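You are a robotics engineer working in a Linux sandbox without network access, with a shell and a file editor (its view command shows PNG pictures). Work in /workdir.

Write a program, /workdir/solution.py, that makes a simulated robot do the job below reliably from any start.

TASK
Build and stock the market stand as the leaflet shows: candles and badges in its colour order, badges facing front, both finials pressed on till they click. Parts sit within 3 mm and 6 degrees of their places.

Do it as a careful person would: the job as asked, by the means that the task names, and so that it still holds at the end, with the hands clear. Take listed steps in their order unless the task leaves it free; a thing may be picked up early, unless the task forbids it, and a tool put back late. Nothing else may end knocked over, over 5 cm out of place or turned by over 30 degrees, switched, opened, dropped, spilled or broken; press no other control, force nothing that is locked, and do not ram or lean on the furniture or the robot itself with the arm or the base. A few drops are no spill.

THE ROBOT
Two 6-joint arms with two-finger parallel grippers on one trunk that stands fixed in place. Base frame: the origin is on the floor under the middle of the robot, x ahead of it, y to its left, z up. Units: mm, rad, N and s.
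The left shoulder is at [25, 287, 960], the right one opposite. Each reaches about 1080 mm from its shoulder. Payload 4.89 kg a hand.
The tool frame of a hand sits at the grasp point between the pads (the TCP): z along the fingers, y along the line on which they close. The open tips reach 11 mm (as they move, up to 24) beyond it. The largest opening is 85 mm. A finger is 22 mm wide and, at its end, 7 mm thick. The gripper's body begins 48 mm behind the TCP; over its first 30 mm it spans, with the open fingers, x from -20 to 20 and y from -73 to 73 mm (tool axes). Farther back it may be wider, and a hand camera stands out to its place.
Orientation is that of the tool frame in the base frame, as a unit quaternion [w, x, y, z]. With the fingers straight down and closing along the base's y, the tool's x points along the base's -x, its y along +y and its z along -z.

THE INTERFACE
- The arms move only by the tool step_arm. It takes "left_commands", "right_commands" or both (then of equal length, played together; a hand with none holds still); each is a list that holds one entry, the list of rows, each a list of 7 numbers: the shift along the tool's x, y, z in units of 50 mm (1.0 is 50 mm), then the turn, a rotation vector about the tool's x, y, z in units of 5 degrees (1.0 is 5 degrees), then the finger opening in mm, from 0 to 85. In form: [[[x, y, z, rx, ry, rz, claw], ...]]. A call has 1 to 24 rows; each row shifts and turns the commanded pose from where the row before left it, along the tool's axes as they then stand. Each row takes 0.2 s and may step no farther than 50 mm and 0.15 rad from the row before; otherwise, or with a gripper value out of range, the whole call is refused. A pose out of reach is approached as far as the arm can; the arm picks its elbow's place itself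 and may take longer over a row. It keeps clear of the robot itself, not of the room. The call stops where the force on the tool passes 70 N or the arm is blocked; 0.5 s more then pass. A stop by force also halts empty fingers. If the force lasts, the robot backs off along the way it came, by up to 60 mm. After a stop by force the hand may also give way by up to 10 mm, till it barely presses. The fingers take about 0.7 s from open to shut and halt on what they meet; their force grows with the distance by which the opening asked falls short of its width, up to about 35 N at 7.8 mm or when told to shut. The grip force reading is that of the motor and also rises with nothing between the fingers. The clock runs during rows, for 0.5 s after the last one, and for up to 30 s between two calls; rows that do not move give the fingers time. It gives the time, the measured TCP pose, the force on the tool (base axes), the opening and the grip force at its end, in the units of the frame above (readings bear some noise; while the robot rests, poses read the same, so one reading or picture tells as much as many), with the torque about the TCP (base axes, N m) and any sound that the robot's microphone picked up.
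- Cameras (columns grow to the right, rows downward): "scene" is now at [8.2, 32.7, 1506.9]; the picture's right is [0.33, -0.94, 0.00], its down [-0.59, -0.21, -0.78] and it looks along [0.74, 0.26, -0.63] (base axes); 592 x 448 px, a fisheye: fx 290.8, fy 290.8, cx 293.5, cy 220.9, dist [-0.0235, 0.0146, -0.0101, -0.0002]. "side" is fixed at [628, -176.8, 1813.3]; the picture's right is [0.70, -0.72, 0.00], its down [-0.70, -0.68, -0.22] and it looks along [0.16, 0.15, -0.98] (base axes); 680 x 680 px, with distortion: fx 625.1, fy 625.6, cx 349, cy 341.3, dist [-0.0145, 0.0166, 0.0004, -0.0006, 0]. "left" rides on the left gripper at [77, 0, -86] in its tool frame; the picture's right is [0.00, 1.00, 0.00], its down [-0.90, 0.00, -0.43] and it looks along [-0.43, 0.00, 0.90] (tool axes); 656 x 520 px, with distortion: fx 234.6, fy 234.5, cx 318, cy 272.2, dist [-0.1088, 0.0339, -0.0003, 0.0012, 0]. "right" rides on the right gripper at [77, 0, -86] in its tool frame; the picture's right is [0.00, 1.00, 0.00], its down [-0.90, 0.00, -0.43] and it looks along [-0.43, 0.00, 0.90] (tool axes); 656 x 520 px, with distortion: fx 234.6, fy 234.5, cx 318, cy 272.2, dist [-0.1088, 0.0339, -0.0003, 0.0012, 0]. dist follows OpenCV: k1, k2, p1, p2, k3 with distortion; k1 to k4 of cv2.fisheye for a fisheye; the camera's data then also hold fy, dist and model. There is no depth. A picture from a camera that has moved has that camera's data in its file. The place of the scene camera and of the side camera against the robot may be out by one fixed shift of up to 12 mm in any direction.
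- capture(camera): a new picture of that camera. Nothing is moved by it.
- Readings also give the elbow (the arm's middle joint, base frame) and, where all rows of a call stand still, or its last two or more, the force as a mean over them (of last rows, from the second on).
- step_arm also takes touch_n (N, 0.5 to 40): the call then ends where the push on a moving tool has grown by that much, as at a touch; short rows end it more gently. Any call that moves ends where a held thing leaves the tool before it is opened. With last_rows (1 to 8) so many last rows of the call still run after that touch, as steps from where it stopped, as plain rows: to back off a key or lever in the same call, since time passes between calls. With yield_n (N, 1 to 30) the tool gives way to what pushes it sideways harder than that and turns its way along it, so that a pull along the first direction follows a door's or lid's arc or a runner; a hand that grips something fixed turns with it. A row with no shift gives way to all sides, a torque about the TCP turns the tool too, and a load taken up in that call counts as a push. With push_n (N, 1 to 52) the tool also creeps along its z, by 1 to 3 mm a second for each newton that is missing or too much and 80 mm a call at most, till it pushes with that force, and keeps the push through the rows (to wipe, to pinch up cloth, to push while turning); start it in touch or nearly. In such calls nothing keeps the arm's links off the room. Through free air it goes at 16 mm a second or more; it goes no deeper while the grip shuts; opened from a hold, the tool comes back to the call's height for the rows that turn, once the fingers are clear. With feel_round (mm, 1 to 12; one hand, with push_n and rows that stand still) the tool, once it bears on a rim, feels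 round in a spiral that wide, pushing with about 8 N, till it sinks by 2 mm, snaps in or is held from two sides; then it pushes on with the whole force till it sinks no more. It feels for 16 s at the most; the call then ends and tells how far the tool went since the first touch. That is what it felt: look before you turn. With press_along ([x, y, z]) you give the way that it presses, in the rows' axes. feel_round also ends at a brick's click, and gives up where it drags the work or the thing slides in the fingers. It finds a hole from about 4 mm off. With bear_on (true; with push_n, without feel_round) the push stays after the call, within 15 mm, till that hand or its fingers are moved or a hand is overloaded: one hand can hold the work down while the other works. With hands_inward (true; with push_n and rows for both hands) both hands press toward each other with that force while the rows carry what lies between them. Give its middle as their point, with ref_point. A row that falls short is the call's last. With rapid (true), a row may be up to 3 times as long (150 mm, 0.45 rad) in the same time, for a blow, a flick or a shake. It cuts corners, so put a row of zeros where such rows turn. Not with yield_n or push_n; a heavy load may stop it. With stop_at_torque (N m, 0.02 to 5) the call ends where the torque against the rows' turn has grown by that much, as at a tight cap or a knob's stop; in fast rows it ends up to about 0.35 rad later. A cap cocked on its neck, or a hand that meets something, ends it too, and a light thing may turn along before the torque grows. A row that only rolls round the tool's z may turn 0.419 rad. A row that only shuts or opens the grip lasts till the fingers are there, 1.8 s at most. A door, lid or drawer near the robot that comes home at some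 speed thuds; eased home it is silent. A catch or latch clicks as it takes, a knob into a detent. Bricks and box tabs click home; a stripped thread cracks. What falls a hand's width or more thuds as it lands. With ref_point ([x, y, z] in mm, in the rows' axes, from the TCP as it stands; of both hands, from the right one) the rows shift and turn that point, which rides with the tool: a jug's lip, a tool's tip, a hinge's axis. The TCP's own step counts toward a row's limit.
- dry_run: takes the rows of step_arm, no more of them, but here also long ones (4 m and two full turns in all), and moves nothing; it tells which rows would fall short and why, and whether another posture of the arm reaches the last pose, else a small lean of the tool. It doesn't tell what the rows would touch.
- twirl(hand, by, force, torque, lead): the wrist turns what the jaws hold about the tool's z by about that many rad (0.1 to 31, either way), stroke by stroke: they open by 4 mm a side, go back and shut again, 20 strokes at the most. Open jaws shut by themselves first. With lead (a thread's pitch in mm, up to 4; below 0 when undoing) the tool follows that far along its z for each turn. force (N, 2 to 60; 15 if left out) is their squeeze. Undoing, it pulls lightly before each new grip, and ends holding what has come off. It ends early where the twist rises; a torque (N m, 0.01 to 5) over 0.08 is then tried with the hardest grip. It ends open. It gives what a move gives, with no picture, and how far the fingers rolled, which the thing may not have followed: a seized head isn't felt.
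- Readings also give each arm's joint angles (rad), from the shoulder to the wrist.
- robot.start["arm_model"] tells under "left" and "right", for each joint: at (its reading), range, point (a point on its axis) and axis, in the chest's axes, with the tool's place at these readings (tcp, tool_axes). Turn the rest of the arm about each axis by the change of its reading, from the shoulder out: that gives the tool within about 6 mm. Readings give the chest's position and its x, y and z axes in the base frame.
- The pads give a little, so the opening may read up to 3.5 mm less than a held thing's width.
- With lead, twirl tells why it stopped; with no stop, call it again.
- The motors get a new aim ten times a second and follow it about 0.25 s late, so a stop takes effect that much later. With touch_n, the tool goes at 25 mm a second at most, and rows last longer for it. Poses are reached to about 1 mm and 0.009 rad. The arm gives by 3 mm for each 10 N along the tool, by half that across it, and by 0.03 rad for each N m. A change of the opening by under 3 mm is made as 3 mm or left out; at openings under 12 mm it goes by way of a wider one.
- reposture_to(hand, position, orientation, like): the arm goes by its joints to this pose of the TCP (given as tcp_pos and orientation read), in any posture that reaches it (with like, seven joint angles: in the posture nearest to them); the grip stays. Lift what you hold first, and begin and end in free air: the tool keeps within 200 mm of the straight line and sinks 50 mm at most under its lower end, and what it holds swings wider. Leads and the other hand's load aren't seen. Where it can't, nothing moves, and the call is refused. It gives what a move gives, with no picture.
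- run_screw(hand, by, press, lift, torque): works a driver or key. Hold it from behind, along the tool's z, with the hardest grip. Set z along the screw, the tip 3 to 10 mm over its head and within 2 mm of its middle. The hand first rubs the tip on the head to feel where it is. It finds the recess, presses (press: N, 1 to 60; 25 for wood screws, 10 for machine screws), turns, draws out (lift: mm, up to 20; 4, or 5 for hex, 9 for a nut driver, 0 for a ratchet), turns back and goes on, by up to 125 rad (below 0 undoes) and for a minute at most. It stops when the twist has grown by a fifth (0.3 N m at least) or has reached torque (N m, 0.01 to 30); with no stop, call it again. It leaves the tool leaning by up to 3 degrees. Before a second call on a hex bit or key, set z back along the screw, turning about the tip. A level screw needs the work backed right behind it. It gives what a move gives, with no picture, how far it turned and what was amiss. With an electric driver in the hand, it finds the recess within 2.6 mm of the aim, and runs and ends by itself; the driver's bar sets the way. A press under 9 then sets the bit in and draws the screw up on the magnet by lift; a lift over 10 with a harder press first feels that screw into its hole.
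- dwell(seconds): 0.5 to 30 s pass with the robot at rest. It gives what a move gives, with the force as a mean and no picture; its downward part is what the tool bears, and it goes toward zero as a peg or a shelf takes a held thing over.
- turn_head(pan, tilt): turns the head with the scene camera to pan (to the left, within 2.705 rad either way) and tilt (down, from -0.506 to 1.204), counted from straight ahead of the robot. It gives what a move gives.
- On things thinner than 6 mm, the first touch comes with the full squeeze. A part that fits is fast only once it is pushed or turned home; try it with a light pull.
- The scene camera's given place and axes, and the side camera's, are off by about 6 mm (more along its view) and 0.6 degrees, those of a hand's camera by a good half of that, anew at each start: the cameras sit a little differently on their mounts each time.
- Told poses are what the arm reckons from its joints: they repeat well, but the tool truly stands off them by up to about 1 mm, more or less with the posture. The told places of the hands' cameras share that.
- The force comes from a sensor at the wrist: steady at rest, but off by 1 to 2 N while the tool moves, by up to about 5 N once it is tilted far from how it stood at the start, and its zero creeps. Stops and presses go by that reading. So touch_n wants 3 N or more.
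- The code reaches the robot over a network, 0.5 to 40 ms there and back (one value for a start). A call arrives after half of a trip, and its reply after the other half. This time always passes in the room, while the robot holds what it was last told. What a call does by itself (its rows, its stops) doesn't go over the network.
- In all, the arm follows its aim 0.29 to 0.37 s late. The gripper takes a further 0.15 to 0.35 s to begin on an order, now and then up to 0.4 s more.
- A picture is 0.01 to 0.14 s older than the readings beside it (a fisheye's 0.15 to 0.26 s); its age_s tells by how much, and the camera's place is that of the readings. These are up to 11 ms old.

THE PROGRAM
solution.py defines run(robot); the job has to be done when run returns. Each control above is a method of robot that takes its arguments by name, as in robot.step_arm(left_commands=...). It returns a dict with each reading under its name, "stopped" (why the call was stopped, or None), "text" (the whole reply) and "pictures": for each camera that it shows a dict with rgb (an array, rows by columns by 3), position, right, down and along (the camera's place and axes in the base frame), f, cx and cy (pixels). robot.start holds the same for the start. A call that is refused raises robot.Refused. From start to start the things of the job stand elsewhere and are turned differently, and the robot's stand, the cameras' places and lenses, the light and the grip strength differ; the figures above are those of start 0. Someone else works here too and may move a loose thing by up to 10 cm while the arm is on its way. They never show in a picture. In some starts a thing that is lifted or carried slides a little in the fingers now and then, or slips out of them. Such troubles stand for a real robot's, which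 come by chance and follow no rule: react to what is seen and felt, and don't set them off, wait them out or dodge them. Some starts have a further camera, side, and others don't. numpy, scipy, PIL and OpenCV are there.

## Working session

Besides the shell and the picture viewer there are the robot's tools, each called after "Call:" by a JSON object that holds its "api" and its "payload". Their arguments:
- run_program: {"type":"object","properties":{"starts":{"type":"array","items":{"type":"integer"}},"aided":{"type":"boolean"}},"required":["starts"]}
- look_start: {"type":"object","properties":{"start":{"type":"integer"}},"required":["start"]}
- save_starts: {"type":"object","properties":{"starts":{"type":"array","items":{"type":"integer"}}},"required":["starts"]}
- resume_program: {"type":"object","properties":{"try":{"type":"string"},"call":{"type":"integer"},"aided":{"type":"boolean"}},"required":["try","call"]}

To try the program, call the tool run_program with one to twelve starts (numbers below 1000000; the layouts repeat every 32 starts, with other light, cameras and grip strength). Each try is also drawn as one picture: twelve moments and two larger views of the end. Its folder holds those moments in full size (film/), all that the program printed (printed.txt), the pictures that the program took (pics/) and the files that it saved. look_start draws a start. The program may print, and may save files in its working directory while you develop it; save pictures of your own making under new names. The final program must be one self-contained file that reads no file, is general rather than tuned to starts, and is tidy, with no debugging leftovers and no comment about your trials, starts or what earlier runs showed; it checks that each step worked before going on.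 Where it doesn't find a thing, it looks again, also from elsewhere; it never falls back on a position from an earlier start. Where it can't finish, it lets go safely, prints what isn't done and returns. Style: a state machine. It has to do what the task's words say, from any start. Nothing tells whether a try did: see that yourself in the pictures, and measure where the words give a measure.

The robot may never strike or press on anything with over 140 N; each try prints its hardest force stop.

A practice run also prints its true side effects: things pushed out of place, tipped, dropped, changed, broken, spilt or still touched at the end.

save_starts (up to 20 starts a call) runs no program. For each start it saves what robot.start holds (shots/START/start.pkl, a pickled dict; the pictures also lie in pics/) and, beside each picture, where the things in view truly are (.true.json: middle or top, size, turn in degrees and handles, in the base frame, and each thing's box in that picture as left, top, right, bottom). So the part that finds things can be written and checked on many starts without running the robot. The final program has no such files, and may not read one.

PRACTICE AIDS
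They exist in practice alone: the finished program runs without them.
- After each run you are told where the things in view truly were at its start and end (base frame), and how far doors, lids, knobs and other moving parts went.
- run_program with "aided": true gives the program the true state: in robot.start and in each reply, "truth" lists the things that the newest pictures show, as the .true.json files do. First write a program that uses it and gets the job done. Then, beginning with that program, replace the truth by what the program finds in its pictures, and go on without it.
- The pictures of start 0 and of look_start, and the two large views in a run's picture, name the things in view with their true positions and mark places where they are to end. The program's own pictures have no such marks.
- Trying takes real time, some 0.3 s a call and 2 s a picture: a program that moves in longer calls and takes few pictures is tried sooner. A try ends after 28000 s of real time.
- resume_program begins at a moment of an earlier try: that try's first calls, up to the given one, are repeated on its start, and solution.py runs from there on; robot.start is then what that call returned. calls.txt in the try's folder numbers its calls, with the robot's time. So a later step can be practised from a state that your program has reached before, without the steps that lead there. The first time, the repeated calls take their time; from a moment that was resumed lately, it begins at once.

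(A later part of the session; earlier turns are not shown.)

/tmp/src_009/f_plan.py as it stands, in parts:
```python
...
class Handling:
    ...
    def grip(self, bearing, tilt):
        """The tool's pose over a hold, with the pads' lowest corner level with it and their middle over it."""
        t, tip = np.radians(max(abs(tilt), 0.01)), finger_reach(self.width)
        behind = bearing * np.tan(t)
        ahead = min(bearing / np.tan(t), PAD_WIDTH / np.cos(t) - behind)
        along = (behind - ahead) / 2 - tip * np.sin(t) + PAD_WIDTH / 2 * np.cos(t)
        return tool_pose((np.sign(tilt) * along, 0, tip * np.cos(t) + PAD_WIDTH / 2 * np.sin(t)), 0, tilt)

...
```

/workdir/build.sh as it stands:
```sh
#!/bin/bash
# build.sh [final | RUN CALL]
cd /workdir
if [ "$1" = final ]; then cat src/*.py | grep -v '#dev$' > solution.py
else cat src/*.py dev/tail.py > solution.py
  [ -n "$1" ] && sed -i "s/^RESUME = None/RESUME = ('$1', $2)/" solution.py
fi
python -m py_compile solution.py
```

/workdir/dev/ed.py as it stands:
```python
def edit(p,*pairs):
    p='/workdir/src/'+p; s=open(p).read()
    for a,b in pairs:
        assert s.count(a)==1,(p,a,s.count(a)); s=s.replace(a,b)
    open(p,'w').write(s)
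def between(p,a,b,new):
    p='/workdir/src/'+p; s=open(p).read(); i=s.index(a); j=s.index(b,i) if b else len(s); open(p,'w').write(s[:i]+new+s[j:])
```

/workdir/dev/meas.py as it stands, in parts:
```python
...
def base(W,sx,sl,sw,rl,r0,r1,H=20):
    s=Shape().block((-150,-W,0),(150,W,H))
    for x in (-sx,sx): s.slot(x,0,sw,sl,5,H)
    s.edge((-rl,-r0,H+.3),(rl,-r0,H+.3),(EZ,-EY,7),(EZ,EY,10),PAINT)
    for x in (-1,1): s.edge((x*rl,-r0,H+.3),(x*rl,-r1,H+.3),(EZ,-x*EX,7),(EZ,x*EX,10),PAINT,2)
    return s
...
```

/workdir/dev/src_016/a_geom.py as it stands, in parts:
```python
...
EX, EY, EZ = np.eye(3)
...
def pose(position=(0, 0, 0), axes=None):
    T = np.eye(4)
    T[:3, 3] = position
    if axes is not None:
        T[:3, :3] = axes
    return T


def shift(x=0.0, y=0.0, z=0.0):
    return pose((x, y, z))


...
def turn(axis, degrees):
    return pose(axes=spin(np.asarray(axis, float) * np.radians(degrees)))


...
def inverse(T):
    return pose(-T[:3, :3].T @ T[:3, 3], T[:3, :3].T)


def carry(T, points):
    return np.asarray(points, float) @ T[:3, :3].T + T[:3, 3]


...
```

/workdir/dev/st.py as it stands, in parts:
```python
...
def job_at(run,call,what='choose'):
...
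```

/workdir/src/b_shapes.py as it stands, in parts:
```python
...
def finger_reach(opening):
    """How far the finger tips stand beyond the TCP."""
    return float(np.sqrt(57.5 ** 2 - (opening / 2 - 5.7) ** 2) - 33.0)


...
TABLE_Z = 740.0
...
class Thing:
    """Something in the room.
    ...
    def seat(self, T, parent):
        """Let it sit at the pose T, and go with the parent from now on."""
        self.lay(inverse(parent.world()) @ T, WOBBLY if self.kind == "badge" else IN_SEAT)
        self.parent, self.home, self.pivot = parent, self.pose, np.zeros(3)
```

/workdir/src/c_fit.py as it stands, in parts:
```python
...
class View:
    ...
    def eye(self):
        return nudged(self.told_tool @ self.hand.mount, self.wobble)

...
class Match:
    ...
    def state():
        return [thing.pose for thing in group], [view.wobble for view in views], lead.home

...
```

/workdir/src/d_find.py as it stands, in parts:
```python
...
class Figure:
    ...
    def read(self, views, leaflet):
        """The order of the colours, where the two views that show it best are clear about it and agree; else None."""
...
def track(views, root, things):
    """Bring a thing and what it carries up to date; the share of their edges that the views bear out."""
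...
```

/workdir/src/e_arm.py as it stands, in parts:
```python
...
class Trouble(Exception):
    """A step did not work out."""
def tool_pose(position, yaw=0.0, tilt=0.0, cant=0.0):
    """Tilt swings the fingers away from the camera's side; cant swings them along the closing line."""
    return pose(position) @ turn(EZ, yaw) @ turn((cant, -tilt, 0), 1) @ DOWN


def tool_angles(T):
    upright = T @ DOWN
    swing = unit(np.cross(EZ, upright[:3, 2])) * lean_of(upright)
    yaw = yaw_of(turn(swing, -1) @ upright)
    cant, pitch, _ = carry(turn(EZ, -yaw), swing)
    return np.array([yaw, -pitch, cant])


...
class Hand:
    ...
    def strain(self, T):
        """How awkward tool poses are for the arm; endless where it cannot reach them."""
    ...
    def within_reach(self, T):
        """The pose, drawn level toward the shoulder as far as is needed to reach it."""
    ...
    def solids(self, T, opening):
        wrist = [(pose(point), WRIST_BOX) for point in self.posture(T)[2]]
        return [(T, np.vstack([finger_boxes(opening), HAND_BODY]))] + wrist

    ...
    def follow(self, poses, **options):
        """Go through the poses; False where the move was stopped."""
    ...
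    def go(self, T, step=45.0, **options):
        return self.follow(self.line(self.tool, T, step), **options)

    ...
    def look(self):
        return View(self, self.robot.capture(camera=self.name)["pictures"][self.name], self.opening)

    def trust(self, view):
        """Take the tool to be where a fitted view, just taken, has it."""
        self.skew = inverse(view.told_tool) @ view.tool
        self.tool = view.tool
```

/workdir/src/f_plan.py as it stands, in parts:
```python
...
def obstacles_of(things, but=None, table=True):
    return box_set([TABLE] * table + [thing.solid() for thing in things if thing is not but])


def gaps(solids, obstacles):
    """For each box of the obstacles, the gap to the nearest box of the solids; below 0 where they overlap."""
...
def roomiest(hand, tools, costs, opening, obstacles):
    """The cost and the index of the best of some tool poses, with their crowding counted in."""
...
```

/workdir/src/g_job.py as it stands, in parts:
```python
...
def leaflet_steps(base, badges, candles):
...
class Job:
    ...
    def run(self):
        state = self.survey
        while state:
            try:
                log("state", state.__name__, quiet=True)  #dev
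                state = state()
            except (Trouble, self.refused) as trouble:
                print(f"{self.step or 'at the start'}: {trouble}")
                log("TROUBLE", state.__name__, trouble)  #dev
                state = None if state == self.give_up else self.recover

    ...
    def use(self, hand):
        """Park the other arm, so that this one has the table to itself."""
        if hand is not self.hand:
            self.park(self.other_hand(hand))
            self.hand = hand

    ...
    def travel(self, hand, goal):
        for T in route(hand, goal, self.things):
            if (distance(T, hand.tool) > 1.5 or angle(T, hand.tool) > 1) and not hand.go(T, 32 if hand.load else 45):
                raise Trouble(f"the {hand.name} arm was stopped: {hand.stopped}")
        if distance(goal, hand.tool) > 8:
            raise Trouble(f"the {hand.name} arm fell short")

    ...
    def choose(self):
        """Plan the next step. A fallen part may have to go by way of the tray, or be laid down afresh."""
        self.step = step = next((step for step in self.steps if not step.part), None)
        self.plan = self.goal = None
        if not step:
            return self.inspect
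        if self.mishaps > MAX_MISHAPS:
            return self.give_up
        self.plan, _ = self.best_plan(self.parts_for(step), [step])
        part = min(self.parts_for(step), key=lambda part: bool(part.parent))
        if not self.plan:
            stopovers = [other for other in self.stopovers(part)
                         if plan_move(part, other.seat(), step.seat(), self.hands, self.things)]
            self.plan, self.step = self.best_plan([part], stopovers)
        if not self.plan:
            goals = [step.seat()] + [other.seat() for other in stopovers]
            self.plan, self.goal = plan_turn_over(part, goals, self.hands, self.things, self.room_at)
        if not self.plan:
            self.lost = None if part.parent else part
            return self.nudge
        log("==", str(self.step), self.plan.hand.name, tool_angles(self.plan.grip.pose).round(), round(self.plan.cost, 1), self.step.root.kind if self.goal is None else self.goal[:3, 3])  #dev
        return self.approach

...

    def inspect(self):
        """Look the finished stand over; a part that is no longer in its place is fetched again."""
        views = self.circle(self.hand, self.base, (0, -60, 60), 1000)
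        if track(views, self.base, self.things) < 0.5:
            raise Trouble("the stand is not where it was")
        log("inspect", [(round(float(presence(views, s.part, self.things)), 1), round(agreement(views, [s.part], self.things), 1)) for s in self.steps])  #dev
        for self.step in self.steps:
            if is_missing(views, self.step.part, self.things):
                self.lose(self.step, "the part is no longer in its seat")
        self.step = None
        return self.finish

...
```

```bash
cd /workdir && cat src/f_plan.py | grep -v '#dev$'
```

```text
# ---------------------------------------------------------------------------
# Planning: clearance, grips and routes
# ---------------------------------------------------------------------------

FAR = 30.0                      # wider gaps count as this wide
TILTS = (-20, -10, 0, 8, 16, 24, 32, 40, 48)
PAD_WIDTH = 22.0
FIRST_LIFT = 18.0               # frees a part from its place in the tray or on the rack
SAG = 30.0                      # how far a part may slide down in the fingers unseen


def box_set(solids):
    """Middles, axes and half sizes, in the base frame, of all the boxes of some solids."""
    return (np.vstack([carry(T, boxes[:, :3]) for T, boxes in solids]),
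            np.vstack([np.broadcast_to(T[:3, :3].T, (len(boxes), 3, 3)) for T, boxes in solids]),
            np.vstack([boxes[:, 3:] for _, boxes in solids]))


def obstacles_of(things, but=None, table=True):
    return box_set([TABLE] * table + [thing.solid() for thing in things if thing is not but])


def gaps(solids, obstacles):
    """For each box of the obstacles, the gap to the nearest box of the solids; below 0 where they overlap."""
    (middle_a, axes_a, half_a), (middle_b, axes_b, half_b) = box_set(solids), obstacles
    apart = middle_b[None] - middle_a[:, None]
    outside = np.maximum(np.abs(np.einsum("jkl,ijl->ijk", axes_b, apart)) - half_b, 0)
    i, j = np.nonzero(np.linalg.norm(outside, axis=2) - np.linalg.norm(half_a, axis=1)[:, None] < FAR)
    crossed = np.cross(axes_a[i][:, :, None], axes_b[j][:, None]).reshape(-1, 9, 3)
    ways = unit(np.concatenate([axes_a[i], axes_b[j], crossed + 1e-6 * EZ], 1))
    room = (np.abs(ways @ apart[i, j, :, None]) - np.abs(ways @ axes_a[i].transpose(0, 2, 1)) @ half_a[i, :, None]
            - np.abs(ways @ axes_b[j].transpose(0, 2, 1)) @ half_b[j, :, None])
    result = np.full(len(middle_b), FAR)
    np.minimum.at(result, j, room.max((1, 2), initial=-np.inf))
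    return result


class Grip:
    """The tool's pose in a part's axes, the width between the pads, and what speaks against it."""

    def __init__(self, T, width, cost, slack, grounded=False):
        self.pose, self.width, self.opening, self.cost = T, width, width + slack, cost
        self.grounded = grounded        # the finger tips have to scrape what the part lies on

    def squared(self, held):
        """A part's pose in the tool once the pads have squared and centred it."""
        swing = pose(axes=spin(np.cross(held[:3, :3] @ self.pose[:3, 1], EY)))
        square = pose(PAD_MIDDLE) @ swing @ pose(-PAD_MIDDLE) @ held
        return shift(y=-(square @ self.pose)[1, 3]) @ square


class Handling:
    """How a kind of part is held and seated.

    A hold is a pose in the part's axes, at the lowest height of the finger tips, with the height
    over it where the pads should bear, and a cost. The part looks the same after each of its
    turns. It may land on ledges at some heights over its seat; the first is the rim, on which
    it rests squarely when shifted by beside. The hand is clear of it once it has risen by clear.
    """

    def __init__(self, kind, holds, width, turns, ledges, beside, clear, slacks=(9,), tilts=TILTS):
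        self.kind, self.ledges, self.beside, self.clear = kind, ledges, beside, clear
        self.turns = np.array([turn(EZ, 360.0 * i / turns) for i in range(turns)])
        self.grips, body = [], box_set([(np.eye(4), SHAPES[kind].boxes)])
        for (hold, bearing, cost), tilt, flip in itertools.product(holds, tilts, (0, 180) if turns == 1 else (0,)):
            T = hold @ turn(EZ, flip) @ self.over_hold(width, bearing, tilt)
            cost += ((tilt - 8) / (24 if tilt > 8 else 18)) ** 2
            if gaps([(T, HAND_BODY)], body).min() > 3:
                self.grips += [Grip(T, width, cost + 2 * (slacks[0] - slack), slack) for slack in slacks]

    @staticmethod
    def over_hold(width, bearing, tilt):
        """The tool's pose over a hold, with the pads' lowest corner level with it and their middle over it."""
        t, tip = np.radians(max(abs(tilt), 0.01)), finger_reach(width)
        behind = bearing * np.tan(t)
        ahead = min(bearing / np.tan(t), PAD_WIDTH / np.cos(t) - behind)
        along = (behind - ahead) / 2 - tip * np.sin(t) + PAD_WIDTH / 2 * np.cos(t)
        return tool_pose((np.sign(tilt) * along, 0, tip * np.cos(t) + PAD_WIDTH / 2 * np.sin(t)), 0, tilt)

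    def grips_at(self, T):
        """The grips on a part at the pose T: the usual ones where it stands upright, else pinches from above."""
        if lean_of(T) < 6:
            return self.grips
        grips, up, body = [], T[2, :3], box_set([(np.eye(4), SHAPES[self.kind].boxes)])
        for point, axis, width, bearings, cost in PINCHES[self.kind]:
            if abs(up @ axis) > 0.7:
                continue
            over = unit(up - (up @ axis) * axis)
            hold = pose(point, np.c_[np.cross(axis, over), axis, over])
            for bearing, tilt, flip in itertools.product(bearings, range(-72, 49, 8), (0, 180)):
                tool = hold @ shift(z=-bearing) @ turn(EZ, flip) @ self.over_hold(width, bearing, tilt)
                grounded = bearing < 1          # then only the pads' corners get a hold, so the tool has to tilt
                awkward = cost + 5 / (bearing + 1) + (tilt / 60) ** 2 + (grounded and abs(tilt) < 12)
                fits = gaps([(tool, np.vstack([finger_boxes(width + 2), HAND_BODY]))], body).min() > 0.3
                if fits and (tilt or not grounded):
                    grips.append(Grip(tool, width, awkward, 10.0, grounded))
        return grips

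    def strains(self, hand, T, grip):
        """The tool's poses for a grip on each turn of a part at T, and their strain there and on the way up."""
        tools = T @ self.turns @ grip
        return tools, np.maximum(hand.strain(tools), hand.strain(shift(z=self.clear) @ tools))


def holds_along(floor, bearing):
    return [(shift(x, 0, floor), bearing, (x / 45) ** 2) for x in (0, -25, 25, -50, 50, -75, 75)]


HANDLING = {handling.kind: handling for handling in (
    Handling("base", [(shift(x, 0, 14.5) @ turn(EZ, 90), 2.5, 0) for x in (-140, 140)], 20, 1, (), None, 25,
             slacks=(3,), tilts=(0,)),
    Handling("side", [(shift(10, 0, 42), 15, 0), (shift(30, 0, 56), 15, 0.8), (shift(-24, 0, 22), 15, 1.2)],
             9, 1, (12,), (0, 5.5), 66),
    Handling("candle shelf", holds_along(1.5, 6), 54, 2, (16,), (5, 0), 35),
    Handling("badge shelf", holds_along(1.5, 6), 54, 2, (16,), (5, 0), 35),
    Handling("badge", [(shift(0, -2, 21), 9, 0)], 6, 1, (9,), (0, 3.5), 45, slacks=(9, 5.5)),
    Handling("candle", [(shift(z=55), 12, 0)], 22, 24, (48,), (0, 4.5), 60),
    Handling("post", [(shift(z=60), 13, 0), (shift(z=68), 9, 0.5)], 14, 24, (11,), (0, 4.5), 72),
    Handling("sign", holds_along(14, 11), 16, 2, (46, 37), (0, 4.5), 58),
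    Handling("finial", [(shift(z=2.5), 5.5, 0)], 20, 24, (9,), None, 30),
)}


# Where a fallen part can be pinched: point, closing line, width, heights of the point over the finger tips, cost.
PINCHES = {
    "side": [((10, 0, 57), EY, 9, (15,), 0), ((30, 0, 71), EY, 9, (15, 8), 0), ((-30, 0, 42), EY, 9, (15,), 0.5),
             ((30, 0, 70), EX, 60, (3, 8), 0), ((30, 0, 93), EX, 26, (3, 6), 1), ((-30, 0, 57), EX, 26, (3, 6), 2)],
    "candle shelf": [((x, 0, 6), EY, 54, (4.5, 2.5), abs(x) / 45) for x in (0, -40, 40)],
    "badge shelf": [((x, 0, 6), EY, 54, (4.5, 2.5), abs(x) / 45) for x in (0, -40, 40)],
    "badge": [((0, -2, 30), EY, 6, (8,), 0), ((0, 0, 28), EZ, 56, (3.5, 0.1), 4)]
             + [((0, 0, z), EX, 36, (3.5, 0.1), 2 + abs(z - 30) / 8) for z in (30, 20, 40)],
    "candle": [((0, 0, z), EY, 22, (9, 5), 0) for z in (68, 62)],
    "post": [((0, 0, z), EY, 14, (5.5, 3.5), 0) for z in (72, 55)] + [((0, 0, 100), EY, 8, (10, 4), 2)],
    "sign": [((x, 0, 22), EY, 16, (10, 5), abs(x) / 45) for x in (0, -40, 40)]
            + [((x, 0, 18), EZ, 36, (6.5,), abs(x) / 45) for x in (0, -40, 40)],
    "finial": [((0, 0, 8), EY, 20, (7, 4), 0), ((0, 0, 9.75), EZ, 19.5, (6, 3), 1)],
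}


def crowding(hand, tool, opening, obstacles):
    """A cost for what stands near the hand at a pose; endless where it would touch."""
    gap = gaps(hand.solids(tool, opening), obstacles)
    return ((np.maximum(8 - gap, 0) / 5) ** 2).sum() if gap.min() > 0.5 else np.inf


def roomiest(hand, tools, costs, opening, obstacles):
    """The cost and the index of the best of some tool poses, with their crowding counted in."""
    best = (np.inf, 0)
    for i in np.argsort(costs):
        if costs[i] >= best[0]:
            break
        best = min(best, (costs[i] + crowding(hand, tools[i], opening, obstacles), i))
    return best


def free_slant(hand, tool, opening, load, clear, obstacles):
    """The slant of a free way for the hand down to a pose, and up from there with the load; None if there is none."""
    for slant in (0, 20, -20, 40, -40):
        over = way_out(tool, slant) * clear
        moves = [pose(share * over + z * EZ) for share in (0, 0.5) for z in (0, FIRST_LIFT)][1:]
        moves += [pose(over + z * EZ) for z in range(0, 181, 20)]
        if (gaps([solid for move in moves for solid in hand.solids(move @ tool, opening)], obstacles).min() > 0.5
                and gaps([(move @ load[0], load[1]) for move in moves], obstacles).min() > -1):
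            return slant
    return None


class Plan:
    """Which hand takes a part with which grip and slant, and with which of its turns it is taken and seated."""

    def __init__(self, cost, part, hand, grip, slant=0, pick_turn=np.eye(4), seat_turn=np.eye(4)):
        self.cost, self.part, self.hand, self.grip, self.slant = cost, part, hand, grip, slant
        self.pick_turn, self.seat_turn, self.clear = pick_turn, seat_turn, HANDLING[part.kind].clear


def plan_move(part, start, seat, hands, things):
    """The best plan that brings a part from the pose start to the pose seat, or None."""
    handling, options, best = HANDLING[part.kind], [], None
    grips = handling.grips_at(start)
    poses = np.array([grip.pose for grip in grips]).reshape(-1, 1, 4, 4)
    for hand in hands:
        ends = [handling.strains(hand, T, poses) for T in (start, seat)]
        least = np.array([grip.cost for grip in grips]) + sum(strains.min(1) for _, strains in ends)
        options += [(least[i], hand, grips[i], [(tools[i], strains[i]) for tools, strains in ends])
                    for i in np.nonzero(np.isfinite(least))[0]]
    obstacles = obstacles_of(things, but=part)
    for least, hand, grip, ends in sorted(options, key=lambda option: option[0]):
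        if least >= (best.cost if best else np.inf):
            break
        cost_a, a = roomiest(hand, *ends[0], grip.opening, obstacles)
        cost_b, b = roomiest(hand, *ends[1], grip.opening, obstacles) if cost_a < np.inf else (np.inf, 0)
        if grip.cost + cost_a + cost_b >= (best.cost if best else np.inf):
            continue
        load = start, part.shape.boxes
        slant = 0 if part.parent else free_slant(hand, ends[0][0][a], grip.opening, load, handling.clear, obstacles)
        if slant is not None:
            best = Plan(grip.cost + cost_a + cost_b, part, hand, grip, slant, handling.turns[a], handling.turns[b])
    return best


def resting_poses(part, stances, near, things, room_at):
    """Poses for laying a part on the free table in one of the stances, the nearest places first."""
    spots = level_grid((660, 900), (-460, 461), 40.0, TABLE_Z).reshape(-1, 3)
    obstacles, taken = obstacles_of(things, but=part, table=False), []
    for spot in spots[np.argsort(np.linalg.norm(spots - near, axis=1))]:
        if room_at(spot) < 40 or any(np.linalg.norm(spot - other) < 100 for other in taken):
            continue
        for stance in stances:
            corners = carry(stance, part.shape.corners)
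            T = pose(spot - (*carry(stance, part.shape.middle)[:2], corners[:, 2].min())) @ stance
            if room_at(carry(T, part.shape.corners)).min() > 15 and gaps([(T, part.shape.boxes)], obstacles).min() > 25:
                taken.append(spot)
                yield T


def plan_turn_over(part, seats, hands, things, room_at):
    """A plan and a goal for laying a fallen part down afresh, so that it can be taken to one of the seats."""
    flat, rolled = (turn(EX, -90), turn(EX, 90)), (turn(EY, 90),)
    lying = {"side": flat, "badge": flat, "post": rolled, "candle": rolled, "finial": rolled}.get(part.kind, ())
    lying += () if part.kind in ("side", "badge", "post") else (np.eye(4),)
    stances = [turn(EZ, yaw) @ stance for yaw in range(0, 360, 30) for stance in lying]
    options = []
    for goal in itertools.islice(resting_poses(part, stances, (720, 0, TABLE_Z), things, room_at), 120):
        plan = plan_move(part, part.world(), shift(z=3) @ goal, hands, things)     # the finger tips may land first
        onward = [plan_move(part, goal, seat, hands, things) for seat in seats] if plan else []
        if any(onward):
            options.append((plan.cost + 2 * min(each.cost for each in onward if each), plan, goal))
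        if len(options) == 8:
            break
    return min(options, key=lambda option: option[0], default=(0, None, None))[1:]


def fingers_at(point, yaw, tilt):
    """The tool's pose with the middle of the shut fingers' tips at a point."""
    return tool_pose(point, yaw, tilt) @ shift(z=-finger_reach(0))


def plan_press(part, hands, things):
    """The hand and the pose with which the shut fingers rest on top of a part."""
    boxes, obstacles = part.shape.boxes, obstacles_of(things, but=part)
    top = carry(part.world(), max(boxes[:, :3] + boxes[:, 3:] * EZ, key=lambda point: point[2]))
    yaws, tilts = np.array(list(itertools.product(range(-180, 180, 15), range(0, 40, 5)))).T
    tools = np.array([fingers_at(top, yaw, tilt) for yaw, tilt in zip(yaws, tilts)])
    options = {hand: roomiest(hand, tools, hand.strain(shift(z=12) @ tools) + (tilts / 6) ** 2, 0, obstacles)
               for hand in hands}
    hand = min(options, key=options.get)
    if options[hand][0] == np.inf:
        raise Trouble("no hand reaches the top of the part")
    return hand, tools[options[hand][1]]


def ways_clear(part, hands, obstacles, area):
    """For each level way along which a part is free to go, its best shift and some shorter ones: cost and shift."""
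    (T, boxes), (middles, axes, halves), handling = part.solid(), obstacles, HANDLING[part.kind]
    rising = middles[:, 2] + (np.abs(axes[..., 2]) * halves).sum(1) > floor_of(part) + 4
    grips = handling.grips_at(T)[::3]
    tools = T @ np.array([grip.pose for grip in grips]).reshape(-1, 4, 4)
    for way in compass(16):
        rooms, options = [], []
        for drag in np.arange(0, 73, 6.0)[:, None] * way:
            rooms.append(gaps([(pose(drag) @ T, boxes)], obstacles)[rising])
            on_table = all(low + 50 < at < high - 50 for at, (low, high) in zip(part.middle() + drag, area))
            if (rooms[-1] < np.minimum(rooms[0], 0) - 2).any() or (len(rooms) > 1 and not on_table):
                break
            if len(rooms) > 2:
                stretch = min(hand.posture(tool_pose(part.middle() + drag))[0] for hand in hands)
                cost = ((FAR - rooms[-1]) ** 2).sum() / 200 + max(stretch - MAX_STRETCH, 0) / 8
                options.append((cost + np.linalg.norm(drag) / 40, drag))
        best = min(range(len(options)), key=lambda i: options[i][0], default=0)
        for cost, drag in options[best::-5]:
            picks = [grip.cost + strain + crowding(hand, tool, grip.opening, obstacles) for hand in hands
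                     for grip, tool, strain in zip(grips, pose(drag) @ tools, hand.strain(pose(drag) @ tools))
                     if strain < np.inf]
            yield cost + min(picks + [30]), drag


def strokes(part, drag, hand):
    """Ways for the shut fingers to shift a part along drag: cost, first and last pose, and whether they roll it.

    They push its middle or an end, and may come more upright as they go, like a rake; or they roll it by its top.
    """
    body, middle, size = box_set([part.solid()]), part.middle(), np.ptp(part.shape.corners, axis=0)
    heading, to_end = np.degrees(np.arctan2(drag[1], drag[0])), 0.35 * size.max() * part.world()[:2, size.argmax()]
    heights, sweep = [floor_of(part) + 2.8] + [middle[2] + 1] * bool(part.shape.rounds), pose(drag + 5 * unit(drag))
    for end, height, yaw, tilt in itertools.product((0, -1, 1), heights, range(0, 360, 45), range(-48, 49, 12)):
        first, raised = [shift(z=PAD_WIDTH / 2 * np.sin(np.radians(abs(lean))))
                         @ fingers_at((*middle[:2] + end * to_end, height), heading + yaw, lean)
                         for lean in (tilt, tilt / 2)]
        if hand.strain(first) == np.inf:
            continue
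        while gaps([(pose(2 * unit(drag)) @ first, finger_boxes(0))], body).min() < 0.5:
            first, raised = pose(-2 * unit(drag)) @ first, pose(-2 * unit(drag)) @ raised
        cost = (tilt / 30) ** 2 + yaw % 90 / 15 + (height > middle[2]) + 4 * abs(end)
        yield cost, first, sweep @ first, False
        yield cost + 1, first, sweep @ raised, False
    for yaw in (0, 180) if part.shape.rounds else ():
        first = pose(-7 * unit(drag)) @ fingers_at((*middle[:2], top_of([part])), heading + yaw, 0)
        yield 9, first, pose(36 * unit(drag)) @ first, True


def plan_nudge(part, hands, things, area, whim):
    """The hand and the stroke that get a part to a better place, or None.

    The larger the whim, the more the choice of the way is left to chance.
    """
    obstacles, chance = obstacles_of(things, but=part), np.random.default_rng(whim)
    ways = [(cost + 3 * whim * chance.random(), drag) for cost, drag in ways_clear(part, hands, obstacles, area)]
    for _, drag in sorted(ways, key=lambda option: option[0]):
        best, least = None, np.inf
        for hand in hands:
            for cost, first, last, rolls in strokes(part, drag, hand):
                cost += hand.strain(np.array([shift(z=25) @ first, first, last])).max()
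                if cost < least and crowding(hand, first, 0, obstacles) < np.inf:
                    path = [shift(z=25) @ first, first] + hand.line(first, last, 25)
                    cost += max(crowding(hand, tool, 0, obstacles) for tool in path)
                    if cost < least:
                        best, least = (hand, first, last, rolls), cost
        if best:
            return best
    return None


def effort(bases, demands, hands, things):
    """For each of some poses of the base, what it costs to bring the demanded parts to their places on it."""
    total = np.zeros(len(bases))
    for part, place in demands:
        handling, least = HANDLING[part.kind], np.full(len(bases), 8.0)
        obstacles = obstacles_of(things, but=part)
        for hand, grip in itertools.product(hands, handling.grips):
            pick = roomiest(hand, *handling.strains(hand, part.world(), grip.pose), grip.opening, obstacles)[0]
            if np.isfinite(pick):
                seat = handling.strains(hand, (bases @ place)[:, None], grip.pose)[1].min(1)
                least = np.minimum(least, grip.cost + pick + seat)
        total += least + least ** 2 / 3
    return total


def slide_path(A, B):
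    """Poses of a thing that slides on the table from A to B."""
    change = (yaw_of(B) - yaw_of(A) + 180) % 360 - 180
    steps = np.linspace(0, 1, 2 + int(distance(A, B) / 10 + abs(change) / 3))
    return np.array([pose(s * (B[:3, 3] - A[:3, 3])) @ A @ turn(EZ, s * change) for s in steps])


def wrench_on(path, end):
    """How hard the table's friction twists the grip at x = end along a slide, as a share of the most it can."""
    spread = 140.0              # of the friction round the middle of the base
    x, y, _, _, _, yaw = np.array([twist_between(A, B) for A, B in zip(path, path[1:])]).T
    twist = np.abs(spread ** 2 * yaw - end * y) / np.sqrt(x ** 2 + y ** 2 + (spread * yaw) ** 2 + 1e-9)
    return twist.max() / np.hypot(spread, end)


def plan_slide(base, demands, hands, things, room_at):
    """A plan and a goal for drawing the base to where the work is easiest; None where it is best left."""
    here, handling = base.world(), HANDLING["base"]
    rim = np.c_[base.shape.rows[:, :3], np.ones(len(base.shape.rows))][::3]

    def room(poses):
        return room_at((poses @ rim.T).transpose(0, 2, 1)).min(1)

    moves = np.array(list(itertools.product(range(-240, 41, 20), range(-140, 141, 20), range(-120, 121, 10))), float)
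    goals = np.array([shift(x, y) @ here @ turn(EZ, yaw) for x, y, yaw in moves])
    moves, goals = moves[room(goals) > 6], goals[room(goals) > 6]
    efforts = effort(np.r_[[here], goals], demands, hands, things)
    best, least = None, efforts[0]
    costs = (efforts[1:] + np.maximum(24 - room(goals), 0) / 12
             + 4.0 + np.hypot(*moves[:, :2].T) / 120 + np.abs(moves[:, 2]) / 50)
    obstacles = obstacles_of([thing for thing in things if base not in thing.lineage()])
    for i in np.argsort(costs):
        if costs[i] >= least:
            break
        path = slide_path(here, goals[i])
        squeeze = (np.maximum(4 - room(path).min(), 0) / 8) ** 2
        wrench = {end: 5 * wrench_on(path, 140 * end) ** 4 for end in (-1, 1)}
        for hand, grip in itertools.product(hands, handling.grips):
            cost = grip.cost + costs[i] + squeeze + wrench[np.sign(grip.pose[0, 3])]
            cost += handling.strains(hand, path[:, None], grip.pose)[1].max()
            if cost < least:
                cost += max(crowding(hand, T @ grip.pose, grip.opening, obstacles) for T in path[::2])
                if cost < least:
                    best, least = (Plan(cost, base, hand, grip), goals[i]), cost
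    return best


def is_clear(hand, T, obstacles):
    """Whether the hand and its load keep well clear of the obstacles with the tool at T."""
    load = [(shift(z=-sag) @ T @ hand.load.pose, hand.load.shape.boxes) for sag in (0, SAG - 17) if hand.load]
    return gaps(hand.solids(T, max(hand.opening, hand.claw)) + load, obstacles).min() > 16


def route(hand, goal, things):
    """Poses up, across and down to the goal, as low as keeps the hand and its load well clear.

    A hand that leans far is raised towards upright while it turns, as the wrist could not follow otherwise.
    """
    obstacles = obstacles_of(things, but=hand.load)
    for z in np.arange(max(hand.tool[2, 3], goal[2, 3]), 1200, 15):
        stops = [hand.within_reach(at_height(T, z)) for T in (hand.tool, goal)]
        if any(lean_of(T @ DOWN) > 50 and hand.strain(T) == np.inf for T in hand.line(*stops)[1:-1]):
            stops[1:1] = [hand.within_reach(tool_pose(T[:3, 3], *tool_angles(T) * (1, 0.5, 0.5))) for T in stops]
        if all(is_clear(hand, T, obstacles) for A, B in zip(stops, stops[1:]) for T in [B, A] + hand.line(A, B, 15)):
            return stops + [goal]
    raise Trouble("there is no free way for the hand")


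def is_at(part, T):
    turned = min(angle(T @ other, part.world()) for other in HANDLING[part.kind].turns)
    return distance(T, part.world()) < 3 and turned < 9


def floor_of(part):
    return carry(part.world(), part.shape.corners)[:, 2].min()


def rest(part, things):
    """Take a loose part to rest on the table, or on a thing under it, where it very nearly does so."""
    part.pose = levelled(part, part.pose)
    middle, floor = part.middle(), floor_of(part)
    under = [thing for thing in things if thing is not part
             and hidden(middle, np.array([(*middle[:2], floor - 3)]), [thing.solid()], 0, 0)[0]]
    lift = min((z - floor for z in [TABLE_Z] + [top_of([thing]) for thing in under]), key=abs)
    if abs(lift) < 3 and np.abs(part.pose[2, :3]).max() > 0.9999:
        part.pose = shift(z=lift) @ part.pose


def top_of(things):
    return max(carry(thing.world(), thing.shape.corners)[:, 2].max() for thing in things)


def likeliest_spot(misses):
    """Where to try a part next, as an offset from where its seat seems to be, after it missed at these.

    The camera is less sure along its line of sight, which is x, than across it.
    """
    spots = level_grid((-4, 4.1), (-4, 4.1), 0.25, 0.0)[..., :2]
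    far = (spots ** 2 * (0.65, 1.3)).sum(-1)
    belief = np.exp(-far / 1.3) + 0.08 * np.exp(-far / 6.0)
    for miss in misses:
        belief *= 1 - 0.9 * np.exp(-(((spots - miss) ** 2).sum(-1) / 0.5) ** 2)
    return spots.reshape(-1, 2)[cv2.GaussianBlur(belief, (0, 0), 2.0).argmax()]
```

```bash
cd /workdir && cp -r src dev/src_024 && python - <<'EOF'
exec(open('dev/ed.py').read())
edit('f_plan.py',('''def ways_clear(part''','''def plan_push(base, hands, things):
    """The hand and the pose, in the base's axes, with which the shut fingers touch the lower shelf's front; or None."""
    tip, touches, costs = [(x, y, finger_reach(0)) for x in (-11, 11) for y in (-7, 7)], [], []
    for yaw, tilt in itertools.product(range(-45, 46, 15), (0, 10, 20)):
        T = tool_pose((0, 0, 0), 90 + yaw, tilt)
        touches.append(pose(SHELF_FRONT - max(carry(T, tip), key=lambda corner: corner[1])) @ T)
        costs.append((yaw / 30) ** 2 + ((tilt - 10) / 20) ** 2)
    tools, backed = base.pose @ touches, base.pose @ STANDOFF @ touches
    options = {hand: roomiest(hand, tools, costs + np.maximum(hand.strain(tools), hand.strain(backed)), 0,
                              obstacles_of([thing for thing in things if thing.kind != "candle shelf"]))
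               for hand in hands}
    hand = min(options, key=options.get)
    return (hand, touches[options[hand][1]]) if options[hand][0] < np.inf else None


def ways_clear(part'''),
('''SAG = 30.0                      # how far a part may slide down in the fingers unseen
''','''SAG = 30.0                      # how far a part may slide down in the fingers unseen
SHELF_FRONT = np.array([0, -57, 61.0])      # the middle of the lower shelf's front edge, in the base's axes
STANDOFF = shift(y=-20, z=45)               # from there to where the fingers wait
'''))
edit('g_job.py',('''        if not step:
            return self.inspect
''','''        if not step:
            return self.square_up
'''),
('''    def inspect(self):''','''    def square_up(self):
        """Ease the shelves to the back of their play, which makes up for the badges' leaning forward in their slots."""
        found = plan_push(self.base, self.hands, self.things)
        if found:
            (hand, touch), base = found, self.base
            self.use(hand)
            hand.claw = 0.0
            self.travel(hand, base.pose @ STANDOFF @ touch)
            view = hand.look()
            if track([view], base, self.things) < 0.5:
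                raise Trouble("the stand is not where it was")
            hand.trust(view)
            if hand.go(base.pose @ shift(y=-6) @ touch, 5.0, touch_n=5):
                print('before', hand.name, tool_angles(hand.tool).round(), hand.force @ base.pose[:3, :3])     #dev
                hand.go(base.pose @ shift(y=2) @ touch, 1.0, touch_n=7)
            print('pushed', hand.stopped, hand.force @ base.pose[:3, :3], (inverse(base.pose) @ hand.tool - touch)[:3, 3])     #dev
            hand.follow([base.pose @ shift(y=-6) @ touch, hand.within_reach(base.pose @ STANDOFF @ touch)])
        return self.inspect

    def inspect(self):'''),
('''print(f"{self.step or 'at the start'}: {trouble}")''','''print(f"{self.step or state.__name__}: {trouble}")'''))
EOF
./build.sh; cat dev/st.py | head -60; ls dev/st | head -40; grep -n "inspect" runs/019_start18[0-3]/printed.txt | cut -c1-100; cat dev/tail.py
```

```text
exec(open('/workdir/dev/lib.py').read()); OFFLINE=0; log=lambda *a,**k:None
_ST={}
def states(run):
    if run not in _ST: _ST[run]=pickle.load(open(f'/workdir/dev/st/{run}.pkl','rb'))+(unpack(pickle.load(open(f'/workdir/runs/{run}/record.pkl','rb'))),)
    return _ST[run]
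def job_at(run,call,what='choose'):
    out,room,st=states(run); c=next(x for x in out if x['what']==what and x['call']>=call)
    r=R0(st); r.Refused=KeyError; J=Job(r); hands={h.name:h for h in J.hands}
    for n,(m,g,t) in c['hands'].items(): h=hands[n]; h.mount,h.gain,h.tool=m,g,t
    J.things=T=[Thing(k,col,P_) for k,col,P_,*_ in c['things']]; J.tray_places={}
    for t,(_,_,_,p,h,pv,pl,hm,tp) in zip(T,c['things']):
        t.parent=None if p is None else T[p]; t.holder=hands.get(h); t.pivot,t.play,t.home=pv,pl,hm
        if tp is not None: J.tray_places[t]=tp
    J.base,J.tray,J.leaflet=T[:3]; J.parts=T[3:]; J.area=c['area']; J.call=c['call']
    J.room_at=lambda s: room[tuple(np.moveaxis(np.clip(np.round((np.asarray(s)[...,:2]-(WORK_AREA[0][0],WORK_AREA[1][0]))/CELL).astype(int),0,np.array(room.shape)-1),-1,0))]
    J.steps=[]
    for s in leaflet_steps(J.base,'blue orange purple green'.split(),'yellow purple green red'.split()):
        for name,place,p in c['steps']:
            if name==str(s) and np.allclose(place,s.place): s.part=None if p is None else T[p]; J.steps.append(s)
    J.seen=[]
    for call,n,op,w in c['views']:
        v=View(hands[n],unpack(record(run)[call])['pictures'][n],op); v.wobble=w; J.seen.append(v)
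    return J,T[c['part']]
COL={'wood':(170,210,230),'cream':(220,240,240),'brown':(30,60,110),'amber':(30,130,210),'teal':(160,160,0),'pink':(220,170,240),'red':(0,0,220),'orange':(0,120,255),'yellow':(0,220,240),'green':(0,170,0),'blue':(220,60,0),'purple':(200,40,140)}
def sketch(J,part,solids=(),r=130,k=1.6,text=''):
    """top view round the part; x up, y left"""
    n=int(2*r*k); im=np.full((n,n,3),170,np.uint8); m=part.middle()
    px=lambda p:np.int32(np.round(np.c_[(m[1]-p[:,1]+r)*k,(m[0]-p[:,0]+r)*k]))
    bx=[(carry(t.world(),b[:3]+CORNERS*b[3:]),COL[t.colour]) for t in J.things for b in t.shape.boxes]
    for c,col in sorted(bx,key=lambda o:o[0][:,2].max()):
        h=cv2.convexHull(px(c)); cv2.fillConvexPoly(im,h,col); cv2.polylines(im,[h],True,(60,60,60))
    for T,bs,col in solids:
        for b in bs: cv2.polylines(im,[cv2.convexHull(px(carry(T,b[:3]+CORNERS*b[3:])))],True,col)
    cv2.putText(im,text,(3,14),0,.45,(0,0,0),1); im[0]=im[:,0]=0; return im
015_start152.pkl
015_start153.pkl
015_start154.pkl
015_start155.pkl
015_start156.pkl
015_start157.pkl
017_start161.pkl
017_start162.pkl
017_start163.pkl
017_start164.pkl
019_start188.pkl
019_start189.pkl
023_start192.pkl
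023_start194.pkl
023_start195.pkl
023_start197.pkl
023_start198.pkl
023_start199.pkl


# ---- dev harness ----
import pickle, os, time, traceback, glob
np.set_printoptions(suppress=True, precision=1, linewidth=250)
LOG = []
CLOCK = {'calls': 0, 't': 0.0, 'pics': 0}
def log(*a, quiet=False):
    LOG.append(f"[{CLOCK['calls']} {CLOCK['t']:.0f}s p{CLOCK['pics']}] " + ' '.join(str(x) for x in a).replace('np.float64', ''))
    if OFFLINE: print(LOG[-1]) if not quiet or OFFLINE > 1 else None
    else:
        with open('log.txt', 'a') as f: f.write(('. ' if quiet else '') + LOG[-1] + '\n')
def tw(A, B):
    t = twist_between(A, B); return np.r_[t[:3], np.degrees(t[3:])]
def extra(text):
    return ' | '.join(l for l in text.split('\n') if not l.startswith(('t:', 'left_', 'right_', 'chest', 'head', 'left joints allow', 'right joints allow')) and 'as much as was asked' not in l and 'stops so far' not in l)
def edge_count(*a):
    e = outline_errors(*a); return int((e < 1.2).sum()), len(e)
OFFLINE = 0
class Recorder:
    def __init__(s, robot, past=None, upto=0):
        s.robot, s.past, s.upto, s.i = robot, past, upto, 0
        s.Refused = getattr(robot, 'Refused', RuntimeError)
        s.start = past[0] if past else robot.start
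        s.file, s.part = open('record.pkl', 'wb') if robot else None, 0
        s.dump(s.start)
    def dump(s, x):
        if s.file:
            if s.file.tell() > 35e6: s.part += 1; s.file = open(f'record{s.part}.pkl', 'wb')
            pickle.dump(pack(x), s.file); s.file.flush()
    def __getattr__(s, name):
        def call(**k):
            replay = s.past and s.i + 1 < len(s.past) and (CLOCK['calls'] < s.upto or not s.robot)
            if replay:
                s.i += 1; r = s.past[s.i]
                if r['call'] != name: raise SystemError(f"replay wants {name}, has {r['call']} at {CLOCK}")
                r = unpack(r)
            elif not s.robot: raise SystemError('end of record')
            else:
                r = dict(getattr(s.robot, name)(**k)); r['call'] = name; r['args'] = k
            s.dump(r)
            CLOCK['pics'] += name == 'capture'; CLOCK['calls'] += 1
            CLOCK['t'] = r.get('t', CLOCK['t'])
            if name != 'capture' and extra(r['text']): log('>', extra(r['text']))
            return r
        return call
def pack(r):
    r = dict(r); r['pictures'] = {k: dict(p, rgb=p['rgb'] if isinstance(p['rgb'], bytes) else cv2.imencode('.png', np.asarray(p['rgb']), [16, 1])[1].tobytes()) for k, p in r.get('pictures', {}).items()}
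    return r
def unpack(r):
    r = dict(r); r['pictures'] = {k: dict(p, rgb=cv2.imdecode(np.frombuffer(p['rgb'], np.uint8), 1)) for k, p in r.get('pictures', {}).items()}
    return r
def load_record(name):
    out = []
    for path in sorted(glob.glob(f'/workdir/runs/{name}/record*.pkl')):
      with open(path, 'rb') as f:
        try:
            while True: out.append(pickle.load(f))
        except EOFError: pass
    out[0] = unpack(out[0])
    return out
RESUME = None
DROPS = None
class DropJob(Job):
    def __init__(s, robot):
        Job.__init__(s, robot)
        s.chance = np.random.default_rng(int(np.asarray(robot.start['pictures']['left']['rgb'], np.int64).sum()))
        s.drops = [int(s.chance.choice(d)) for d in DROPS[0]]; s.shows = [int(s.chance.choice(d)) for d in DROPS[2]]; log('DROPS', s.drops, s.shows); s.all = None
    def bring(s):
        s.all = s.all or list(s.steps)
        i = s.all.index(s.step) if s.step in s.all else -1
        if i in s.drops:
            s.drops.remove(i); hand = s.hand
            up, over, _ = route(hand, hand.within_reach(s.seated_tool(s.step.depth + SAG)), s.things)
            h = s.chance.uniform(0.3, 1) * (up[2, 3] - hand.tool[2, 3])
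            if s.chance.random() < 0.4: hand.go(up); L = hand.line(up, over); hand.follow(L[:1 + int(s.chance.random() * len(L) * .8)])
            else: hand.rise(h)
            log('DROP', str(s.step), round(h), hand.load.middle()); hand.grip(s.plan.grip.width + 5); hand.let_go(); hand.send(np.zeros((5, 6)))
            raise Trouble('dev drop')
        if i in s.shows:
            s.shows.remove(i); return s.show
        return Job.bring(s)
    def give_up(s):
        step = next((t for t in s.steps if not t.part), None)
        if not step or step.kind not in ('badge', 'candle', 'finial'): return Job.give_up(s)
        log('SKIP', str(step)); print('SKIP', step); s.steps.remove(step); s.mishaps = 0
        if s.hand.load and s.find_resting_place(): s.set_down()
        if s.hand.load: return None
        s.lost = None
        if s.plan and s.hand is s.plan.hand and distance(s.hand.tool, s.grip_pose()) < s.plan.clear: s.withdraw()
        return s.choose
    def choose(s):
        if sum(1 for t in s.steps if t.part) >= DROPS[1]: return s.finish
        return Job.choose(s)
def run(robot):
    t0 = time.time()
    r = Recorder(robot, load_record(RESUME[0]), RESUME[1]) if RESUME else Recorder(robot)
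    try: (DropJob if DROPS else Job)(r).run()
    except Exception: log(traceback.format_exc()); print(traceback.format_exc()[-400:])
    print(CLOCK, round(time.time() - t0), round(time.process_time()))
```

```bash
cd /workdir && cat > /tmp/tp.py <<'EOF'
exec(open('/workdir/dev/st.py').read())
J,_=job_at('019_start189',0)
for xy in ((700,0),(780,130),(780,-110),(840,0)):
  out=[]
  for yaw in range(-180,180,20):
    base=Thing('base','wood',shift(*xy,TABLE_Z)@turn(EZ,yaw)); things=[base,J.leaflet]
    for s in leaflet_steps(base,'blue orange purple green'.split(),'yellow purple green red'.split()):
        p=Thing(s.kind,s.colour,np.eye(4)); p.seat(base.pose@s.place,base); things.append(p)
    f=plan_push(base,J.hands,things)
    if f:
        h,T=f; ob=obstacles_of([t for t in things if t.kind!='candle shelf'])
        g=[gaps(h.solids(base.pose@M@T,0),ob).min() for M in (shift(y=2),STANDOFF,shift(z=100)@STANDOFF)]
        out.append(f"{yaw}:{h.name[0]}{tool_angles(T)[0]-90:.0f}/{tool_angles(T)[1]:.0f} g{min(g):.0f}")
    else: out.append(f'{yaw}:None')
  print(xy,' '.join(out))
EOF
python /tmp/tp.py; for s in 180 181 182 183 184 185 186 187 189 190 191; do grep -h "inspect" runs/019_start$s/log.txt | cut -c1-40 | head -1; done; tail -n 12 runs/019_start180/log.txt | cut -c1-160
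```

```text
(700, 0) -180:l0/10 g12 -160:l0/10 g12 -140:l0/10 g12 -120:l0/10 g12 -100:l0/10 g12 -80:r0/10 g12 -60:r0/10 g12 -40:r0/10 g12 -20:r0/10 g12 0:r0/10 g12 20:r0/10 g12 40:r0/10 g12 60:r0/10 g12 80:r-15/10 g6 100:l15/10 g6 120:l0/10 g12 140:l0/10 g12 160:l0/10 g12
(780, 130) -180:l0/10 g12 -160:l0/10 g12 -140:l0/10 g12 -120:l0/10 g12 -100:l0/10 g12 -80:r0/10 g12 -60:r0/10 g12 -40:r0/10 g12 -20:r0/10 g12 0:r0/10 g12 20:r0/10 g12 40:l0/-0 g5 60:l0/-0 g5 80:l15/0 g-0 100:l0/-0 g5 120:l15/10 g6 140:l0/10 g12 160:l0/10 g12
(780, -110) -180:l0/10 g12 -160:l0/10 g12 -140:l0/10 g12 -120:l0/10 g12 -100:l0/10 g12 -80:r0/10 g12 -60:r0/10 g12 -40:r0/10 g12 -20:r0/10 g12 0:r0/10 g12 20:r0/10 g12 40:r0/10 g12 60:r0/10 g12 80:r0/-0 g5 100:r-15/-0 g-0 120:r0/-0 g5 140:r0/-0 g5 160:l15/10 g6
(840, 0) -180:l0/10 g12 -160:l0/10 g12 -140:l0/10 g12 -120:l0/10 g12 -100:l0/10 g12 -80:r0/10 g12 -60:r0/10 g12 -40:r0/10 g12 -20:r0/10 g12 0:r0/10 g12 20:r0/10 g12 40:r0/-0 g5 60:None 80:None 100:None 120:None 140:l30/20 g7 160:l15/10 g6
. [524 767s p110] state inspect
. [596 871s p124] state inspect
. [609 876s p117] state inspect
. [529 749s p108] state inspect
. [612 875s p125] state inspect
. [584 826s p116] state inspect
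. [648 908s p121] state inspect
. [587 820s p115] state inspect
. [822 1202s p165] state inspect
. [689 1017s p140] state inspect
. [538 740s p111] state inspect
. [516 757s p109] state insert
. [519 761s p109] sink 9 [ 0.2 -0.1  4.8]  [-0.1  0.1  0.1]
[520 763s p109] > heard: snap
[520 763s p109] sink 9 [-0.3  0.1  0.7]  [-0.1 -0.1  7.9]
. [520 763s p109] state settle
. [520 763s p109] state release
. [522 766s p109] state verify
[524 767s p110] verify [-0.1 -0.1  0.3 -0.  -0.1 -0. ] (47, 48) 1.0
. [524 767s p110] state choose
. [524 767s p110] state inspect
[531 777s p113] inspect [(0.5, (0.7)), (0.7, (0.7)), (1.0, (1.0)), (1.0, (0.8)), (0.8, (0.7)), (0.8, (0.8)), (0.8, (0.7)), (0.8, (0.7)), (0.9, (0.9)), (0.9, (0.
. [531 777s p113] state finish
```

```bash
cd /workdir && python - <<'EOF'
exec(open('dev/ed.py').read())
between('f_plan.py','def plan_push(','def ways_clear(','''def plan_push(base, hands, things):
    """The hand and the pose, in the base's axes, with which the shut fingers hold the lower shelf back; or None."""
    tips, pushes, costs = [(x, y, finger_reach(0)) for x in (-11, 11) for y in (-7, 7)], [], []
    for yaw, tilt in itertools.product(range(-45, 46, 15), (0, 10, 20)):
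        T = tool_pose((0, 0, 0), 90 + yaw, tilt)
        pushes.append(pose(SHELF_FRONT - max(carry(T, tips), key=lambda corner: corner[1])) @ T)
        costs.append((yaw / 30) ** 2 + ((tilt - 10) / 20) ** 2)
    tools, waits = base.pose @ pushes, base.pose @ STANDOFF @ pushes
    obstacles = obstacles_of([thing for thing in things if thing.kind != "candle shelf"])
    options = {hand: roomiest(hand, tools, costs + np.maximum(hand.strain(tools), hand.strain(waits)), 0, obstacles)
               for hand in hands}
    hand = min(options, key=options.get)
    return (hand, pushes[options[hand][1]]) if options[hand][0] < np.inf else None


''')
edit('f_plan.py',('''SHELF_FRONT = np.array([0, -57, 61.0])      # the middle of the lower shelf's front edge, in the base's axes
STANDOFF = shift(y=-20, z=45)               # from there to where the fingers wait
''','''SHELF_FRONT = np.array([0, -55, 61.0])      # the lower shelf's front edge, with its play and the arm's give taken up
STANDOFF = shift(y=-22, z=45)               # from there to where the fingers wait, in the base's axes
'''))
between('g_job.py','    def square_up(','    def inspect(','''    def square_up(self):
        """Ease the shelves to the back of their play, which makes up for the badges' leaning forward in their slots."""
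        base, found = self.base, plan_push(self.base, self.hands, self.things)
        if not found:
            return self.inspect
        hand, push = found
        self.use(hand)
        hand.claw, short = 0.0, shift(y=-8) @ push
        self.travel(hand, base.pose @ STANDOFF @ push)
        view = hand.look()
        if track([view], base, self.things) < 0.5:
            raise Trouble("the stand is not where it was")
        hand.trust(view)
        if hand.go(base.pose @ short, 5.0, touch_n=5):
            print('before', hand.name, tool_angles(hand.tool).round(), hand.force @ base.pose[:3, :3])     #dev
            hand.go(base.pose @ push, 1.0, touch_n=7)
        print('pushed', hand.stopped, hand.force @ base.pose[:3, :3], (inverse(base.pose) @ hand.tool - push)[:3, 3])     #dev
        hand.follow([hand.within_reach(base.pose @ T) for T in (short, STANDOFF @ push)])
        hand.grip(20.0)
        return self.inspect

''')
EOF
grep -n "def ways_clear\|def inspect\|def plan_push\|def square_up" src/*.py; ./build.sh 019_start180 524; awk 'length>120 && !/#dev$/' src/*.py
```

```text
src/f_plan.py:254:def plan_push(base, hands, things):
src/f_plan.py:269:def ways_clear(part, hands, obstacles, area):
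src/g_job.py:708:    def square_up(self):
src/g_job.py:729:    def inspect(self):
```

Call:
{"api": "resume_program", "payload": {"try": "019_start180", "call": 524}}

```text
start 180: the program ran to its end; ended at 830 s after 17 calls; force stops 0; side effects: none; picture: runs/026_start180/film.png
truly, at the start (base frame, mm): stall stand base middle [799.0, 25.0, 750.0], turned -30.0 degrees; stepped side middle [950.0, -290.0, 794.0], turned -90.0 degrees; stepped side middle [950.0, -345.0, 794.0], turned -90.0 degrees; badge shelf middle [898.0, 330.0, 762.0], turned 3.0 degrees; candle shelf middle [850.0, 430.0, 762.0], turned 0.0 degrees; badge card middle [757.0, -226.0, 772.0], turned -90.0 degrees; badge card middle [757.0, -342.0, 772.0], turned -90.0 degrees; badge card middle [757.0, -168.0, 772.0], turned -90.0 degrees; badge card middle [757.0, -284.0, 772.0], turned -90.0 degrees; stall candle middle [825.0, -284.0, 786.0], turned -90.0 degrees; stall candle middle [825.0, -168.0, 786.0], turned -90.0 degrees; stall candle middle [825.0, -342.0, 786.0], turned -90.0 degrees; stall candle middle [825.0, -226.0, 786.0], turned -90.0 degrees; sign post middle [995.0, -165.0, 809.0], turned -90.0 degrees; sign post middle [995.0, -225.0, 809.0], turned -90.0 degrees; stall sign middle [850.0, 265.0, 774.0], turned 0.0 degrees
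truly, at the end (base frame, mm): stall stand base middle [799.0, 25.0, 750.0], turned -30.0 degrees; stepped side middle [691.0, 88.0, 798.0], turned -30.0 degrees; stepped side middle [908.0, -36.0, 798.0], turned -30.0 degrees; badge shelf middle [814.0, 52.0, 838.0], turned -30.0 degrees; candle shelf middle [785.0, 1.0, 802.0], turned -30.0 degrees; badge card middle [755.0, 82.0, 863.0], turned -30.0 degrees; badge card middle [793.0, 60.0, 863.0], turned -30.0 degrees; badge card middle [831.0, 38.0, 863.0], turned -30.0 degrees; badge card middle [869.0, 16.0, 863.0], turned -30.0 degrees; stall candle middle [714.0, 41.0, 803.0], turned -60.0 degrees; stall candle middle [761.0, 14.0, 803.0], turned -30.0 degrees; stall candle middle [809.0, -13.0, 803.0], turned -36.0 degrees; stall candle middle [854.0, -40.0, 803.0], turned -45.0 degrees; sign post middle [901.0, 2.0, 896.0], turned -90.0 degrees; sign post middle [727.0, 102.0, 896.0], turned -88.0 degrees; stall sign middle [815.0, 53.0, 932.0], turned -30.0 degrees
The leaflet shows the badges blue, orange, purple, green and the candles yellow, purple, green, red.
before right [60. 10.  0.] [1.  0.5 1.5]
pushed None [ 0.2 -5.3  2.6] [ 0.7 -1.6  0.3]
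The stand is built and stocked.
{'calls': 541, 't': 829.6, 'pics': 114} 144 80
```

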